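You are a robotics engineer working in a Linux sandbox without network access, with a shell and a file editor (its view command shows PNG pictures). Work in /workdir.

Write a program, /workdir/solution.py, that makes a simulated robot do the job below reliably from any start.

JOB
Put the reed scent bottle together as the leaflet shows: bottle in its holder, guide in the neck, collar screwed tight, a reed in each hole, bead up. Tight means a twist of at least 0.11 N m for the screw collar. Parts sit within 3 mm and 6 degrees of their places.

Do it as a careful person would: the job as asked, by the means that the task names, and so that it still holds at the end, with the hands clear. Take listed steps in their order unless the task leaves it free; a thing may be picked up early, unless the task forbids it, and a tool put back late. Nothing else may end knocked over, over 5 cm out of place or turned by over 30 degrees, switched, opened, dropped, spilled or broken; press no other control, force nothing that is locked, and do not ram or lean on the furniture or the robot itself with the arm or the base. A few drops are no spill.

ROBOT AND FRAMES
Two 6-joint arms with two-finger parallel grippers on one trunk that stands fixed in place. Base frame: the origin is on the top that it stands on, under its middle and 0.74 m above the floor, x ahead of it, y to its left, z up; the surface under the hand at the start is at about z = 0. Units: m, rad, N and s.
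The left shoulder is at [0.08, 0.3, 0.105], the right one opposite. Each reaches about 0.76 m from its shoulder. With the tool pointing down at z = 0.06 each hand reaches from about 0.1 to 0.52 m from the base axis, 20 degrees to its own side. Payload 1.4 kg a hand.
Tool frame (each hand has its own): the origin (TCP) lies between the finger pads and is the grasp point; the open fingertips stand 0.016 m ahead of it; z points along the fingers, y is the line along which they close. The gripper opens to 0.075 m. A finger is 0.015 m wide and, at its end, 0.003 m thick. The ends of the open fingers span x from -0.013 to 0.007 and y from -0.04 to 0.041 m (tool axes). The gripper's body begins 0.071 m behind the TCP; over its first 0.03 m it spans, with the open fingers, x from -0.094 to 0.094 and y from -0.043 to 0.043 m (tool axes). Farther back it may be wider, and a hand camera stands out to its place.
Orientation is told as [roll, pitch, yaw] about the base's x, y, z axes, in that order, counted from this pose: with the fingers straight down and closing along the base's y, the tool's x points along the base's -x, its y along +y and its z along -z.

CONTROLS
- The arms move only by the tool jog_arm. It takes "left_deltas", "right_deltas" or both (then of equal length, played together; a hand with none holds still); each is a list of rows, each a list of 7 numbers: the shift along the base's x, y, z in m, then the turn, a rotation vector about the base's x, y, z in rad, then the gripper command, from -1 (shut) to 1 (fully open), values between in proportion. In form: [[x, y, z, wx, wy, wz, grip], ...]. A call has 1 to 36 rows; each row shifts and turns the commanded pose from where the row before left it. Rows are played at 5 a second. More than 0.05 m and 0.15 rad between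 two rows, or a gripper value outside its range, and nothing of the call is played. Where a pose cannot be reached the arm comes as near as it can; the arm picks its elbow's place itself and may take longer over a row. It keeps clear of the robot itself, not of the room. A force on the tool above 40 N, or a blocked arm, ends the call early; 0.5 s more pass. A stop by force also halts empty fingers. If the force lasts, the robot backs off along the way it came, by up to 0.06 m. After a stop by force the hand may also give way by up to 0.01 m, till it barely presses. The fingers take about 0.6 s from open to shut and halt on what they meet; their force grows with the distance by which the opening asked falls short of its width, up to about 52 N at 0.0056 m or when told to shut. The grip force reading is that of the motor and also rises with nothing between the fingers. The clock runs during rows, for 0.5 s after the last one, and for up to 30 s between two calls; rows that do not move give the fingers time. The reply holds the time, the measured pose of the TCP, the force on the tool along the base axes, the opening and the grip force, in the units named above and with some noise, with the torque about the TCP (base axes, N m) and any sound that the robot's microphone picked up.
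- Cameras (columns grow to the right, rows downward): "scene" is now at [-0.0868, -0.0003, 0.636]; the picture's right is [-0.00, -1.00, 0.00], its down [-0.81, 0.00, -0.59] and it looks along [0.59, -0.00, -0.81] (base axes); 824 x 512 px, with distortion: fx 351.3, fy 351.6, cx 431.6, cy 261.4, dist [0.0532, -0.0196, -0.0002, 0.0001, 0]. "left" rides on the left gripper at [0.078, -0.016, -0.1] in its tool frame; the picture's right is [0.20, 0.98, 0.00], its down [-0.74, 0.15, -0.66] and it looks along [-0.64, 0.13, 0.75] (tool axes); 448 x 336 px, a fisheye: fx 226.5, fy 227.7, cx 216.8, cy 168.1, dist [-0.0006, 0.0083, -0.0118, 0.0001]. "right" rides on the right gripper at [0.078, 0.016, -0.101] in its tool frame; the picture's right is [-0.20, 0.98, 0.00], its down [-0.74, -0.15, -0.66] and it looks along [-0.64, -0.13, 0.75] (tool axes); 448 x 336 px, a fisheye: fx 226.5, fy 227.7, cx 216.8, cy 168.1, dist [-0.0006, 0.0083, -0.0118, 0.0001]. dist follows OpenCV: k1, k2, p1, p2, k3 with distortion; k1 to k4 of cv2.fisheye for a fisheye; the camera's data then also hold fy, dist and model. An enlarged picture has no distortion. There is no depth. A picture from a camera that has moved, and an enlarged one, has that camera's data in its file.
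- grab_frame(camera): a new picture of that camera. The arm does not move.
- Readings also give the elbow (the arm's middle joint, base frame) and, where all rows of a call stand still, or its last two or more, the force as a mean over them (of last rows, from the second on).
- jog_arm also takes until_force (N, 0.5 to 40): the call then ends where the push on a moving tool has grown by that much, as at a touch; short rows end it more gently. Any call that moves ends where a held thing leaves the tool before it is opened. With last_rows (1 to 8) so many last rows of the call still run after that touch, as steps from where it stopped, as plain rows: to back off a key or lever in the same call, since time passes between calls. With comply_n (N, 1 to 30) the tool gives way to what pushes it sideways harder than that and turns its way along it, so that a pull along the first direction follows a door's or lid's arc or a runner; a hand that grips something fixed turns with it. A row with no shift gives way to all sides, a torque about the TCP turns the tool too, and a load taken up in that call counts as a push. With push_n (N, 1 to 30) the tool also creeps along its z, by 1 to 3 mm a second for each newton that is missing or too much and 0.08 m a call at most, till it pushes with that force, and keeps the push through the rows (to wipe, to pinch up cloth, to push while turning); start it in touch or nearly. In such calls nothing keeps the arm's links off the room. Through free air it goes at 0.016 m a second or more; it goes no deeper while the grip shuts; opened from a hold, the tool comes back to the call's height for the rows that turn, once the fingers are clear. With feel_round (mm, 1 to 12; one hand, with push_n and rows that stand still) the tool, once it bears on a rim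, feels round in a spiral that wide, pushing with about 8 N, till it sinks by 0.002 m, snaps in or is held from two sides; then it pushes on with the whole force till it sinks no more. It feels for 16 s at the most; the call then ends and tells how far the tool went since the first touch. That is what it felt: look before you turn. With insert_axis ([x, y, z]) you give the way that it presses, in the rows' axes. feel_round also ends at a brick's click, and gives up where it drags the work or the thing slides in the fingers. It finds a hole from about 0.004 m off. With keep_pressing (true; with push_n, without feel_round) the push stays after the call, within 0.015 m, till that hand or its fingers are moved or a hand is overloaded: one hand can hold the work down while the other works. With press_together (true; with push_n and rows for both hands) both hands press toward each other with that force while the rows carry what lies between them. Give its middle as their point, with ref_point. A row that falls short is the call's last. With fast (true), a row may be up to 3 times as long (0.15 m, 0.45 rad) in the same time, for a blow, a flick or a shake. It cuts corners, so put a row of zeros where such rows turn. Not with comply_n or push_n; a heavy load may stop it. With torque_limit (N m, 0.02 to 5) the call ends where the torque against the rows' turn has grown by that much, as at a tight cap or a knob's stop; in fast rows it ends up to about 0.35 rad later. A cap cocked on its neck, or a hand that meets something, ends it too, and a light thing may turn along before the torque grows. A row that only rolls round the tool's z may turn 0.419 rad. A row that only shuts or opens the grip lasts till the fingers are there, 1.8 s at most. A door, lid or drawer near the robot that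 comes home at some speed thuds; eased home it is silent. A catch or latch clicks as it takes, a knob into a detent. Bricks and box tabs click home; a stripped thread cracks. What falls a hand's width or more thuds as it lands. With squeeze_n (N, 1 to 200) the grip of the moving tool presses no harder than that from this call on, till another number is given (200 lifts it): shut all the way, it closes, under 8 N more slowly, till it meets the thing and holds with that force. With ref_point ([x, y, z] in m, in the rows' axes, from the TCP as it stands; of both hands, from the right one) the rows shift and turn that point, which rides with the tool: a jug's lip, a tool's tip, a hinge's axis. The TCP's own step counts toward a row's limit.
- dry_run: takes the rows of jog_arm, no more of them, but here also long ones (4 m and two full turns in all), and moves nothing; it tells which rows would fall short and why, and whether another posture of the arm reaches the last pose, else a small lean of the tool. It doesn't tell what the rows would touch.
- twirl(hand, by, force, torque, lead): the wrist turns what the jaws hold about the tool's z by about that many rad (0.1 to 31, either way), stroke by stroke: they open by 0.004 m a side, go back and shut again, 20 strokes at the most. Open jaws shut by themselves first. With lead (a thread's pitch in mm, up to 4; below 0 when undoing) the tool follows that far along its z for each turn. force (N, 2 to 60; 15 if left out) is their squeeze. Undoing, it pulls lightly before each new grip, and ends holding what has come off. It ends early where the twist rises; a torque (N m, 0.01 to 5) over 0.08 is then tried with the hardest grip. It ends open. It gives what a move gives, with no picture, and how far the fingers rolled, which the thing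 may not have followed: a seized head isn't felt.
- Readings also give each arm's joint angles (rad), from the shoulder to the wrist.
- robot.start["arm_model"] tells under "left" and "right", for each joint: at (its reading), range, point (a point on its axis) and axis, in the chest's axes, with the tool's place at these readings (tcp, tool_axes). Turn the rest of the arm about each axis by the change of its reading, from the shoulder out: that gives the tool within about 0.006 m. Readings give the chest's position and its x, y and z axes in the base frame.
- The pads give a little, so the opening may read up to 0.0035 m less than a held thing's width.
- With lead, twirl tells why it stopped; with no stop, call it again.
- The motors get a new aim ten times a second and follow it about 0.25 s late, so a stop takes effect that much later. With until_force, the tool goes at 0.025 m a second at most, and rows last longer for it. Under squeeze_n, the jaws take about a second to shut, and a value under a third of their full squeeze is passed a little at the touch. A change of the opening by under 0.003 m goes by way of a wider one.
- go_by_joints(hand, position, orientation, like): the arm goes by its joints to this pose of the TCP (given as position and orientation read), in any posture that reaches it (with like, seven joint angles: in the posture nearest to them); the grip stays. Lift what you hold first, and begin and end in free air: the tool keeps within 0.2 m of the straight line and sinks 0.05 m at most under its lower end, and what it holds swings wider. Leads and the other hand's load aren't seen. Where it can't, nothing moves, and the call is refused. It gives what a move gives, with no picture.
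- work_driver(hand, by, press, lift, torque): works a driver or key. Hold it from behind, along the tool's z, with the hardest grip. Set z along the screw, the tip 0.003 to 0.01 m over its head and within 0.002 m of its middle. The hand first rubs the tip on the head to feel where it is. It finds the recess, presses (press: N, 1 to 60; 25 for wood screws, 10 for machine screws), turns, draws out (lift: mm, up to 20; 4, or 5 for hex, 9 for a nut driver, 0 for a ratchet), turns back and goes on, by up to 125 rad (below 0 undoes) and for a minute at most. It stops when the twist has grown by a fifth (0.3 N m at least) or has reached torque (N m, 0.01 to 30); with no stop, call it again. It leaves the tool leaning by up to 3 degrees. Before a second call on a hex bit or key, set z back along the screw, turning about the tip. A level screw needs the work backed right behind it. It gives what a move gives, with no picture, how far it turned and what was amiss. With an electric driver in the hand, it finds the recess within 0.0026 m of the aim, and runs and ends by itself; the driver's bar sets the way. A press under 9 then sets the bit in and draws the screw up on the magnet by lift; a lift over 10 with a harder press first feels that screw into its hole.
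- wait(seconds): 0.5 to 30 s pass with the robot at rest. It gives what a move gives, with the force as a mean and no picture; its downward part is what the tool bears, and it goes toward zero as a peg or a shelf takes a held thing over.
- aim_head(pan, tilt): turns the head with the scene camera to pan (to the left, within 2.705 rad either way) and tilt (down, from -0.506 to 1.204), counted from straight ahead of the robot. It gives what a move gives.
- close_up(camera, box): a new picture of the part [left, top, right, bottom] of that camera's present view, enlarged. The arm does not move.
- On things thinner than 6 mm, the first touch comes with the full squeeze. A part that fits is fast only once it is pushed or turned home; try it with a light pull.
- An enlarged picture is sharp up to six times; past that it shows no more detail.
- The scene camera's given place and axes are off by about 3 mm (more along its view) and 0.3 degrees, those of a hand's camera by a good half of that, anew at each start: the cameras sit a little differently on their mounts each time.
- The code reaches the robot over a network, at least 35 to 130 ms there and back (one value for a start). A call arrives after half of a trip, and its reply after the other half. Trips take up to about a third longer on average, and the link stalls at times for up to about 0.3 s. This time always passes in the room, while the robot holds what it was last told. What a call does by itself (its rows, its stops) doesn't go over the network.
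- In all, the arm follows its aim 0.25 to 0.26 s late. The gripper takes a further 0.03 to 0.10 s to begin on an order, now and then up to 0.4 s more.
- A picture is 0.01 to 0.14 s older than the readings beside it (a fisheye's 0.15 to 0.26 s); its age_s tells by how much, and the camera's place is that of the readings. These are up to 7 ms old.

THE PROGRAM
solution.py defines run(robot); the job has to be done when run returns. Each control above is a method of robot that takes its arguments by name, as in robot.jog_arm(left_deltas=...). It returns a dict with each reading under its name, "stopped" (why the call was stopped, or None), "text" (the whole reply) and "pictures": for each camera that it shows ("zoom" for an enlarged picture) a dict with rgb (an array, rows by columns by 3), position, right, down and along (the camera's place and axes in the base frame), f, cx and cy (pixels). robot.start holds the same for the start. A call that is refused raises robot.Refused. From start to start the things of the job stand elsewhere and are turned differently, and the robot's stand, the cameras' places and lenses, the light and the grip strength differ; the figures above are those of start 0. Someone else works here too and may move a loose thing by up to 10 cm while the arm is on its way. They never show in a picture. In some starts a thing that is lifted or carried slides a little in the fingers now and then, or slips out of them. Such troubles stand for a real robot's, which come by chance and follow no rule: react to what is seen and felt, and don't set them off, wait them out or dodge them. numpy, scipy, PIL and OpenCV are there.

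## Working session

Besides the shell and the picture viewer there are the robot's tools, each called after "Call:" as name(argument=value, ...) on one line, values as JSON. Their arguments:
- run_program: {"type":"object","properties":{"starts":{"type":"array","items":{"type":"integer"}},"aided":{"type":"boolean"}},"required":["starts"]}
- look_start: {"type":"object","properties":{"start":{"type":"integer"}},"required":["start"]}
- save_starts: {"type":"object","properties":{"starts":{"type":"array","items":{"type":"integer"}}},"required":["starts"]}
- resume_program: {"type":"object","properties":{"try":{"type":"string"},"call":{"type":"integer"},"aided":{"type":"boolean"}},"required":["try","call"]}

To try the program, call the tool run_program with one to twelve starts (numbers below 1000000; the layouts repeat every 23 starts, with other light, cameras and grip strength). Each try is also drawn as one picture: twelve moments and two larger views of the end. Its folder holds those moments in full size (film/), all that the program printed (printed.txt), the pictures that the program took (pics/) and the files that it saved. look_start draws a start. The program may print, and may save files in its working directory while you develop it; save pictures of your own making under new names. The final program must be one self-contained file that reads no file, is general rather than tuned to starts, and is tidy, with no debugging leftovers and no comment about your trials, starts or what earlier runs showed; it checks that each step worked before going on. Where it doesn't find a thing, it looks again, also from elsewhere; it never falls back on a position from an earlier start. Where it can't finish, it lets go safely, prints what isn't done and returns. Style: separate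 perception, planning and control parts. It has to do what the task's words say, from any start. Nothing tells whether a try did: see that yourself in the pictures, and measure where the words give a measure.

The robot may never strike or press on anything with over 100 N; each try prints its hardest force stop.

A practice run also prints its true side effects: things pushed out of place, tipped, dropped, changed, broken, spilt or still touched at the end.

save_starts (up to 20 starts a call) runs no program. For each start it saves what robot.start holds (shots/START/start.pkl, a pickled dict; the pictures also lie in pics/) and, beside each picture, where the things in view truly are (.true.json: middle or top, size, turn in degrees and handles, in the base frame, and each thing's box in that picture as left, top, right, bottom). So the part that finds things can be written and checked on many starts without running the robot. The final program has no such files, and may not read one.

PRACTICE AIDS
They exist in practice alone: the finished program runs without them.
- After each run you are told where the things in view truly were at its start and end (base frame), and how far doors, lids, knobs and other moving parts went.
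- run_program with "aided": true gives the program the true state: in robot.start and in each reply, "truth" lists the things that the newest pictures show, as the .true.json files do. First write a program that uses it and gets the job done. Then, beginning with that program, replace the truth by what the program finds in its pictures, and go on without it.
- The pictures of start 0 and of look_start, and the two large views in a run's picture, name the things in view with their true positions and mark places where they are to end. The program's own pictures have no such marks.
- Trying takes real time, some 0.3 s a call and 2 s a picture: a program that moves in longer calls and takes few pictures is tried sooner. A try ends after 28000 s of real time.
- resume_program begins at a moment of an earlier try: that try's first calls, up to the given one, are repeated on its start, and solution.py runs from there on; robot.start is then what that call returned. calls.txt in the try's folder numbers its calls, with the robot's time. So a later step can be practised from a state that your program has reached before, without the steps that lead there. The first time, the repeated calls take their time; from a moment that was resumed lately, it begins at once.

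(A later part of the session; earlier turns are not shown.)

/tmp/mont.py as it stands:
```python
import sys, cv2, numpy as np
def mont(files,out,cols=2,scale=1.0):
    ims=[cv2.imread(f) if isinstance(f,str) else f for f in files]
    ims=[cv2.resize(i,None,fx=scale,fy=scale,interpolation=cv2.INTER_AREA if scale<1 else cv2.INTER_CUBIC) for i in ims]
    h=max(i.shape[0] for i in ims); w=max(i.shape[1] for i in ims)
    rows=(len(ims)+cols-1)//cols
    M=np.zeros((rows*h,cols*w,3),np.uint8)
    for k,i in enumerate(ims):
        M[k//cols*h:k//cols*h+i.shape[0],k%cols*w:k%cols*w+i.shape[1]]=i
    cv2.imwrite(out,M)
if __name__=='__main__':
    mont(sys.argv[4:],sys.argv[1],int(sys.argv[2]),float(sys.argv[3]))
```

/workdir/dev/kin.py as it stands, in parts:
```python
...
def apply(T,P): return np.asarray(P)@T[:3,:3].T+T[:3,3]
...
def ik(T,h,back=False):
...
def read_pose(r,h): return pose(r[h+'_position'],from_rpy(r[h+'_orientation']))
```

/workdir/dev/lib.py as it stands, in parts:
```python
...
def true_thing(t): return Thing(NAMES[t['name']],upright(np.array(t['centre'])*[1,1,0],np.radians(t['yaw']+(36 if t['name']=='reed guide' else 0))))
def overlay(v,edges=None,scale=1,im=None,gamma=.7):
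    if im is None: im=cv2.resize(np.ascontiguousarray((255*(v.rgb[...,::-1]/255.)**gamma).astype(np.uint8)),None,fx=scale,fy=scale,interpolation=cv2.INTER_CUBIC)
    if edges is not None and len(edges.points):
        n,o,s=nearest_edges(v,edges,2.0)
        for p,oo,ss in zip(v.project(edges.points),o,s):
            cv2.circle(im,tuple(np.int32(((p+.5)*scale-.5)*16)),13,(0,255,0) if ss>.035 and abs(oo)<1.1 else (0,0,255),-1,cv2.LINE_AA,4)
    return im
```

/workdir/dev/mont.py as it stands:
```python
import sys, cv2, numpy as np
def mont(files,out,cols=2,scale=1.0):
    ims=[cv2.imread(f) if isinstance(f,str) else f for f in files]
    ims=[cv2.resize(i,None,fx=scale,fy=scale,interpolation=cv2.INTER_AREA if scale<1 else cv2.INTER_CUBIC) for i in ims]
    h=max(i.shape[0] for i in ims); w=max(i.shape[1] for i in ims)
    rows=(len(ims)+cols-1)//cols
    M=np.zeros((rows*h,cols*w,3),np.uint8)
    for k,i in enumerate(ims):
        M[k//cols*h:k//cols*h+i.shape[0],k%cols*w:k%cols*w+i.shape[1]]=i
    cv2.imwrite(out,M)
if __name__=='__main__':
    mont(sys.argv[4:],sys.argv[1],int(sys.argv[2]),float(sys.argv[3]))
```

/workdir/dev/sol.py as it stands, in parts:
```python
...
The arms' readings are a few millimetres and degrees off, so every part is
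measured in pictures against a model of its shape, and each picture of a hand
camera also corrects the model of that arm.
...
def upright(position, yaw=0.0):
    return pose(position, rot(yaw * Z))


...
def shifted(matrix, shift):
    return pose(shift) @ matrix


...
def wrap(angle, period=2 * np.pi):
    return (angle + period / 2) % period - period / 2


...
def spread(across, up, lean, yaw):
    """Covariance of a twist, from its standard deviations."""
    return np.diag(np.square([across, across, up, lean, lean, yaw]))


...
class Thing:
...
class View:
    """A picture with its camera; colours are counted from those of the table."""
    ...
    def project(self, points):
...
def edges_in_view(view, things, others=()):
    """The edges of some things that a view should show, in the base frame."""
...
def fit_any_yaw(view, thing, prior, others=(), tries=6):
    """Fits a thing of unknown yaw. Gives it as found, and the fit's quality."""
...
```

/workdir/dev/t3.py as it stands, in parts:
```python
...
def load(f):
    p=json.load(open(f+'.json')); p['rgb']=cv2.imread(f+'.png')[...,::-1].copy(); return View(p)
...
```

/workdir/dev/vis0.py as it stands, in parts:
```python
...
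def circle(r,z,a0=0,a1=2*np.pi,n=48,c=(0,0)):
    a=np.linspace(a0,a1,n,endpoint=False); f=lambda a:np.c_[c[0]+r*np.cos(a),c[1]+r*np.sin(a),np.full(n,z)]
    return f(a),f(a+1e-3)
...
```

```bash
cd /workdir; cat > dev/t9.py <<'EOF'
from lib import *
ims=[]
for s in (0,23):
    start,log=pickle.load(open(f'/workdir/runs/005_start{s}/log.pkl','rb'))
    th={t['name']:t for t in start['truth']}
    wide=View(log[0]['r']['pictures']['scene'])
    for e in log[1:6]:
        n=e['kind'][5:]; v=View(e['r']['pictures']['zoom'],wide.table)
        T=true_thing(th[n]); t0=time.time()
        guess=Thing(T.shape,upright(T.position+[.004,-.003,0],0.3))
        got,q=fit_any_yaw(v,guess,spread(.008,.0005,.003,.15))
        print(s,n,'q %.2f'%q,(got.position-T.position)*1000,'yaw %.1f'%np.degrees(wrap(got.yaw-T.yaw,T.shape.period or 1e-9)),'%.1fs'%(time.time()-t0))
        ims.append(overlay(v,edges_in_view(v,[got])))
mont(ims,'pics/t.png',3,.62)
EOF
python3 dev/t9.py
```

```text
0 bottle holder q 0.73 [ 4.34 -3.41  0.38] yaw 0.3 1.9s
0 diffuser bottle q 0.64 [ 4.44 -2.   -0.04] yaw -4.2 2.1s
0 reed guide q 0.97 [ 4.56 -3.07  0.17] yaw -0.0 4.2s
0 screw collar q 0.94 [ 4.47 -2.79  0.39] yaw -0.0 0.6s
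0 reed rack q 0.21 [ 0.65 -5.45  0.07] yaw 2.1 1.0s
23 bottle holder q 0.53 [2.39 1.64 0.2 ] yaw -0.5 1.5s
23 diffuser bottle q 0.69 [ 1.51  3.08 -0.1 ] yaw -2.7 1.7s
23 reed guide q 0.95 [1.55 4.14 0.34] yaw 0.3 3.9s
23 screw collar q 0.65 [1.79 3.12 0.17] yaw -0.0 0.6s
23 reed rack q 0.23 [-0.91 -0.85  0.05] yaw 2.3 1.2s
```

View /workdir/pics/t.png

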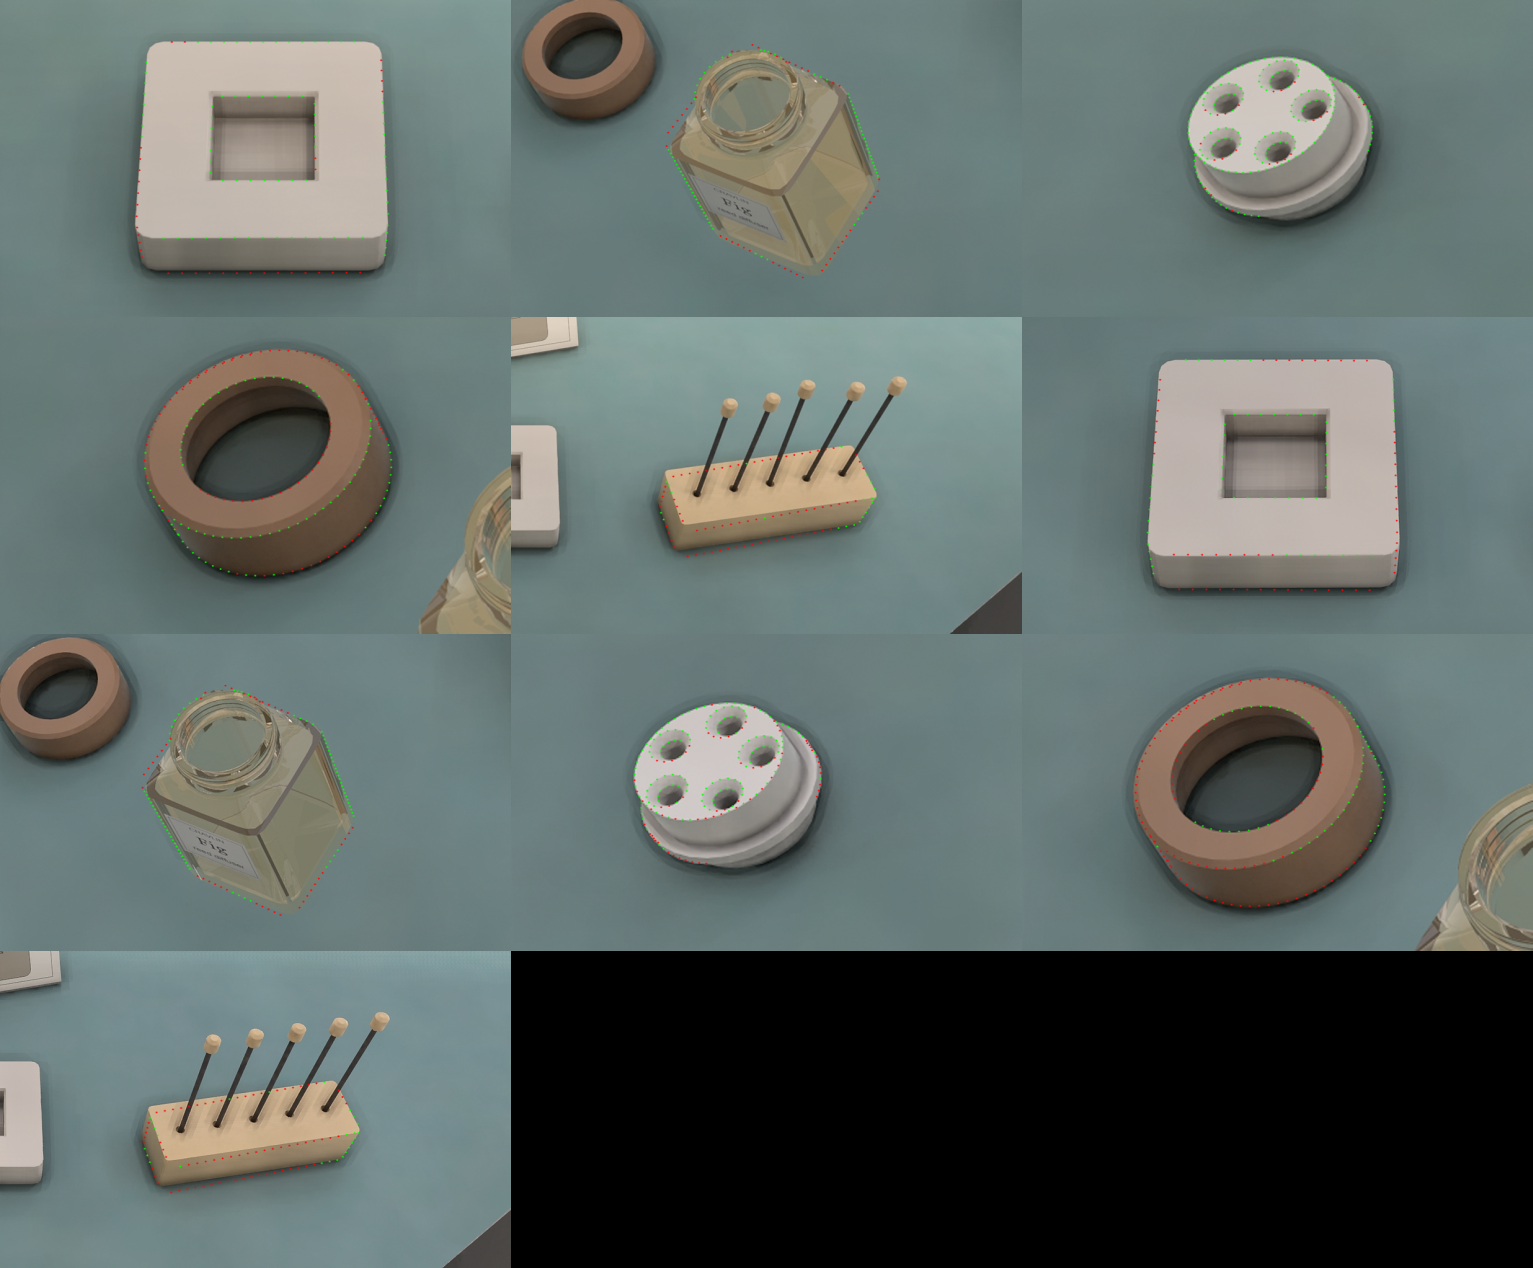

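```bash
cd /workdir; cat > dev/t10.py <<'EOF'
from lib import *
ims=[]
start,log=pickle.load(open(f'/workdir/runs/005_start0/log.pkl','rb'))
th={t['name']:t for t in start['truth']}
wide=View(log[0]['r']['pictures']['scene'])
e=log[2]; v=View(e['r']['pictures']['zoom'],wide.table)
T=true_thing(th['diffuser bottle']); T=Thing(T.shape,shifted(T.pose,[.0045,-.0028,0.0003]))
im=overlay(v,edges_in_view(v,[T]),2.0)
ims.append(im[100:960,440:1260])
e=log[5]; v=View(e['r']['pictures']['zoom'],wide.table)
T=true_thing(th['reed rack']); T=Thing(T.shape,shifted(T.pose,[.0045,-.0034,0.0003]))
im=overlay(v,edges_in_view(v,[T]),2.0)
ims.append(im[100:960,440:1360])
mont(ims,'pics/t.png',2,1)
EOF
python3 dev/t10.py
```

```text
(no output)
```

View /workdir/pics/t.png

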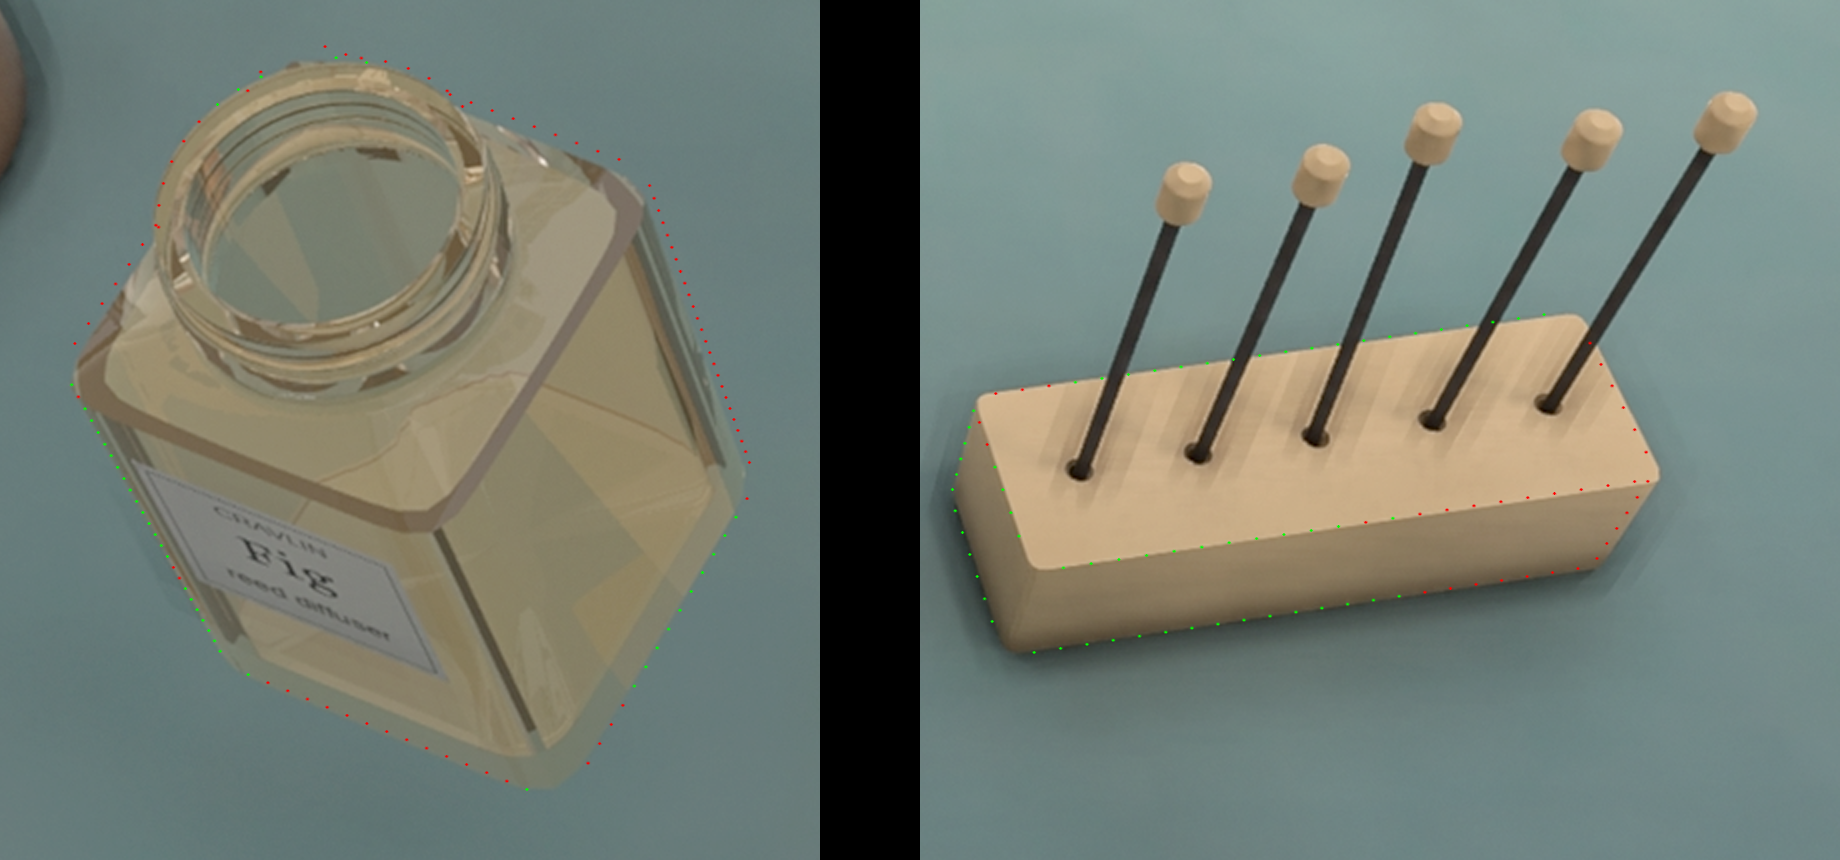

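```bash
cd /workdir; wc -l dev/t[4-7].py; cat dev/t7.py; python3 dev/t7.py | tail -30
```

```text
  33 dev/t4.py
  21 dev/t5.py
  18 dev/t6.py
  29 dev/t7.py
 101 total
from vis0 import *
import pickle,json
np.set_printoptions(precision=2,suppress=True,linewidth=200)
S={}
for i in list(range(27))+[28,29,31]:
    s=pickle.load(open(f'/workdir/shots/{i}/start.pkl','rb')); v=View(s['pictures']['scene'])
    L=np.log(v.img+6); F=np.dstack([L.mean(2),L[...,0]-L[...,1],L[...,1]-L[...,2]])
    def at(P):
        uv=v.project(P).astype(np.float32); return cv2.remap(F,uv[None,:,0],uv[None,:,1],cv2.INTER_LINEAR)[0]
    g=np.array([[x,y,0] for x in np.linspace(.1,.4,12) for y in np.linspace(-.2,.2,12)]); f=at(g); tab=np.median(f,0); S.setdefault('table abs',[]).append(tab)
    S.setdefault('table lo',[]).append(np.percentile(f,10,axis=0)-tab)
    for t in json.load(open(f'/workdir/shots/{i}/pics/000_scene.true.json'))['things']:
        T=pose(np.array(t['centre'])*[1,1,0],rot(np.radians(t['yaw'])*Z)); n=t['name']
        P={'diffuser bottle':circle(.012,.04)[0],'reed guide':circle(.004,.022)[0],'screw collar':circle(.02,.018)[0],'bottle holder':circle(.045,.032)[0],'reed rack':np.c_[np.linspace(-.08,.08,20),np.full(20,.015),np.full(20,.044)],'diffuser reed':circle(.001,.162)[0]}.get(n)
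        if P is not None: S.setdefault(n,[]).append(np.median(at(apply(T,P)),0)-tab)
for n,f in S.items(): print('%-16s'%n,*np.percentile(f,[0,8,50,92,100],axis=0).T)
# bottle, reed, rack and leaflet dimensions
from t3 import sets,mont
ims=[]
for tr,vs in sets[:2]:
    v=vs['diffuser bottle']; t=tr['diffuser bottle']; c=np.array(t['centre'])*[1,1,0]+([.002,-.005,0] if not ims else [.0045,-.003,0]); T=pose(c,rot(np.radians(t['yaw'])*Z))
    P=join([square(.025,0,.022),square(.025,.07,.022),circle(.0175,.088),circle(.0145,.088)],T)[0]
    ims.append(draw(v,v.project(P),1.4))
mont([i[:,i.shape[1]//2-330:i.shape[1]//2+330] for i in ims],'/tmp/m1.png',2)
v=sets[0][1]['reed rack']; g=v.img.max(2)
P=np.array([.354,-.254,0])+[.002,-.002,0]; uv=v.project(P+[[0,0,.07],[0,0,.12]]); n=(uv[1]-uv[0])[::-1]*[1,-1]; n/=np.linalg.norm(n); t=np.arange(-20,20,.25)
pr=map_coordinates(g,(uv[1]+t[:,None]*n).T[::-1],order=1); sc=np.linalg.norm(v.project(P+[0,0,.12]+np.cross(Z,P-v.T[:3,3])/np.linalg.norm(np.cross(Z,P-v.T[:3,3]))*.001)-uv[1]); print('stem mm',(pr<(pr.min()+np.median(pr))/2).sum()*.25/sc, pr.min(),np.median(pr))
s=pickle.load(open('/workdir/shots/6/start.pkl','rb')); v=View(s['pictures']['scene'])
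T=inv(pose([.631,-.056,0],rot(np.radians(4)*Z))); print(apply(T,v.onplane([[369,205],[562,199]],0)),apply(T,v.onplane([[354,48],[576,41]],.263)))
table abs        [4.15 4.3  4.5  4.6  4.62] [-0.34 -0.32 -0.29 -0.23 -0.2 ] [-0.1  -0.07 -0.01  0.05  0.06]
table lo         [-0.31 -0.28 -0.18 -0.09 -0.04] [-0.03 -0.02 -0.02 -0.02 -0.01] [-0.02 -0.02 -0.01 -0.01 -0.01]
diffuser bottle  [-0.05 -0.    0.08  0.17  0.29] [0.26 0.27 0.29 0.34 0.35] [0.13 0.2  0.24 0.29 0.3 ]
reed guide       [0.32 0.53 0.72 0.77 0.8 ] [0.26 0.27 0.28 0.29 0.29] [-0.    0.01  0.02  0.04  0.05]
diffuser reed    [-1.2  -0.47  0.12  0.4   0.59] [-0.05  0.15  0.42  0.47  0.5 ] [-0.02  0.04  0.29  0.37  0.42]
screw collar     [-0.88 -0.57 -0.19 -0.    0.57] [0.27 0.43 0.52 0.55 0.55] [-0.    0.18  0.22  0.25  0.28]
reed rack        [-0.67  0.23  0.32  0.42  0.45] [0.3  0.43 0.44 0.45 0.47] [0.02 0.25 0.3  0.31 0.33]
bottle holder    [0.51 0.53 0.56 0.61 0.63] [0.3  0.3  0.31 0.32 0.32] [0.04 0.05 0.05 0.06 0.07]
stem mm 4.256821727589586 21.921976 93.26418
[[-0.09  0.21  0.  ]
 [-0.09 -0.22  0.  ]] [[ 0.06  0.2   0.26]
 [ 0.06 -0.21  0.26]]
```

```bash
cd /workdir; python3 - <<'EOF'
import pickle,sys
sys.path.insert(0,'dev')
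from kin import *
np.set_printoptions(precision=0,suppress=True,linewidth=200)
start,log=pickle.load(open('runs/005_start0/log.pkl','rb'))
print(log[7]['r']['text'][:900])
prev=None
for e in log[6:62]:
    if e['kind'] in('go','wait','jog'):
        h=e['h']; a=ik(read_pose(e['r'],h),h); c=ik(e['cmd'],h) if np.shape(e['cmd'])==(4,4) else e['cmd']
        print(e['kind'].ljust(5),h[0],'lag',(c-a)*1000,'moved',None if prev is None else (a-prev)*1000); prev=a
EOF
```

```text
clock: 12.5
left_position: [0.284, 0.033, 0.1557]
left_orientation: [0.419, -0.014, -1.637]
left_ft_force: [-2.0, 4.4, -3.1]
left_mean force: [-1.81, 4.28, -2.38]
left_wrist_torque: [-0.02, 0.09, 0.0]
left_grip_width: 0.0749
left_gripper_force: 0.1
left_joint angles: [1.103, 0.199, 0.0, 1.548, 1.161, 1.923, -0.572]
left_elbow: [0.0928, 0.2353, 0.3643]
right_position: [0.1653, -0.5021, 0.2744]
right_orientation: [0.005, -0.728, -1.089]
right_ft_force: [0.5, -0.8, 2.3]
right_mean force: [0.37, -0.91, 2.59]
right_wrist_torque: [0.08, 0.03, 0.04]
right_grip_width: 0.0748
right_gripper_force: 0.0
right_joint angles: [-1.098, -0.494, 0.0, 1.689, 1.216, 1.559, -0.007]
right_elbow: [0.009, -0.2058, 0.3373]
chest position: [0.0, 0.0002, 0.1051]
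chest axes: [[1.0, 0.0, 0.0], [0.0, 1.0, 0.0], [0.0, 0.0, 1.0]]
head pan, tilt: [0.0, 1.0]
go    l lag [ -0.  16. -22. -12.  28. -21.] moved None
wait  l lag [  0.  17. -21. -12.  21. -16.] moved [-1. -1. -0.  0.  8. -5.]
jog   l lag [ -6.  15. -21. -24.  20.  13.] moved [-24.  62. -52. -32.  62.  13.]
jog   l lag [ -9. -21.  16. -20. -17.  -7.] moved [-35.  -4.  23. -45. -12. -49.]
go    l lag [  7.  -3.  15. -43. -29.  55.] moved [ 218. -721.  622. -236. -132.  798.]
wait  l lag [  7.  -4.  13. -21. -23.  13.] moved [ -1.   0.   1. -22.  -6.  41.]
jog   l lag [  4.  10. -19. -31. -30.   7.] moved [-58.  41. -34. -22. -44.  55.]
jog   l lag [ -9. -14. -20.  20.  19.  11.] moved [-40. -16. -63.   0.   2.  56.]
go    l lag [ -2.  11. -24.  45. -47. -21.] moved [ 509.  891. -855.  545. -505. -182.]
wait  l lag [ -2.  12. -20.  23. -22. -15.] moved [  0.  -1.  -4.  22. -25.  -6.]
jog   l lag [ -6. -22.   5.  27.  23.  16.] moved [-64.  -3.  24.  61.   2.  23.]
jog   l lag [  6. -21. -20.  21. -26.  11.] moved [ 51. -67. -31.  46. -12.  43.]
go    l lag [  8. -26.  22. -61. -27.  25.] moved [ 148. -497.  875. -672. -105.  255.]
wait  l lag [  8. -20.  14. -22. -23.  11.] moved [  0.  -6.   8. -39.  -3.  14.]
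jog   l lag [ -6.  17.  16. -27.  18. -15.] moved [-16.   3.  44. -28.  14. -19.]
jog   l lag [ -8.  11.  17.  13. -23. -11.] moved [-63.  62.  62.   4. -11. -42.]
go    l lag [ -6.  -6.  23. -22.  26. -77.] moved [  -27.  -382.    36.   -12.    85. -1187.]
wait  l lag [ -6.  -7.  18. -21.  19. -13.] moved [  0.   0.   5.  -1.   7. -64.]
jog   l lag [ -7.   8.  16. -25. -20. -12.] moved [-46.  42.  50. -49. -24. -60.]
jog   l lag [ 10. -14. -23. -25.  19. -18.] moved [ 18. -15.  -2. -43.   3. -47.]
go    l lag [ -7. -13. -23.  30.  43.  74.] moved [-408.  -12.  -99.  127.  588. 1762.]
wait  l lag [ -7. -13. -21.  23.  24.  14.] moved [-1.  0. -2.  6. 20. 60.]
jog   l lag [ 11.   3. -21.  22.  20. -17.] moved [ 32.  22. -36.  52.  66. -10.]
jog   l lag [ 14.  12.  11.  19.  17. -19.] moved [ 65.  37.  10.  67.  38. -58.]
go    l lag [ -7.  19. -25.  51. -35. -57.] moved [ -49.  257. -412.  175. -150. -586.]
wait  l lag [ -5.  16. -22.  21. -23. -13.] moved [ -1.   2.  -2.  29. -12. -44.]
jog   l lag [  8. -16. -22.  21.  21.  12.] moved [ 31. -24. -46.  46.   7.   6.]
jog   l lag [ -8. -14.   8.  29.  20. -13.] moved [-44. -49.   9.  58.  31. -17.]
go    l lag [  6. -19.  19. -70. -66.  45.] moved [ 434. -167.  493. -457. -496.  442.]
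wait  l lag [  4. -15.  18. -24. -23.  13.] moved [  1.  -4.   1. -46. -43.  32.]
jog   l lag [ -5. -15.  14.  10. -24. -17.] moved [-38. -45.  54.   1. -38. -22.]
jog   l lag [ -6. -12.  21.  21.  19.  12.] moved [-64. -62.  46.  31.  18.  11.]
go    l lag [ -5.  20. -26.  49.  29. -57.] moved [ -250.   930. -1132.   648.   311. -1449.]
wait  l lag [ -5.  19. -21.  24.  18. -14.] moved [  0.   1.  -5.  25.  11. -43.]
jog   l lag [ -1. -26. -18. -22.  17. -18.] moved [-56.  -3. -71. -22.  63. -54.]
jog   l lag [  7.  13. -24.  23.  23. -13.] moved [ 27.   5. -28.   9.  34. -46.]
go    l lag [ -1. -31.  14. -30. -39.  77.] moved [ 308.  -41.  279.  -95. -332. 1272.]
wait  l lag [ -1. -28.  11. -20. -21.  16.] moved [  0.  -3.   3. -10. -18.  62.]
jog   l lag [ -4. -32.  22.  13. -26. -16.] moved [-43. -27.  22.   6. -41. -17.]
jog   l lag [  9.   0. -14. -24.  21. -14.] moved [ 50.   0.   3. -32.  13. -46.]
go    l lag [  4.  22. -20.  44.  39. -70.] moved [-218.  138. -310.  168.  179. -686.]
wait  l lag [  4.  23. -22.  28.  21. -11.] moved [  0.  -1.   2.  16.  18. -59.]
```

```bash
cd /workdir; cat > dev/t10.py <<'EOF'
from lib import *
import kin
log=pickle.load(open('/workdir/runs/007_start5/log.pkl','rb'))
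ims=[]
for n,g,r,p in log:
    if n!='own': continue
    v=View(p); T=kin.read_pose(r,'left'); w=r['left_grip_width']/2
    im=overlay(v,None,1.4,gamma=.5)
    for s in (1,-1):
        for P in ([.007,s*w,.016],[-.006,s*w,.016],[.007,s*(w+.003),.016],[.009,s*w,-.02],[-.032,s*w,-.02]):
            cv2.circle(im,tuple(np.int32(v.project(apply(T,P))*1.4)),2,(0,0,255),-1)
    ims.append(im); print(w,v.size,v.focal)
mont(ims,'pics/t.png',3,1)
EOF
python3 dev/t10.py
```

```text
0.0001 [448 448] [504.6 504.6]
0.00745 [448 448] [504.6 504.6]
0.03755 [448 448] [504.6 504.6]
```

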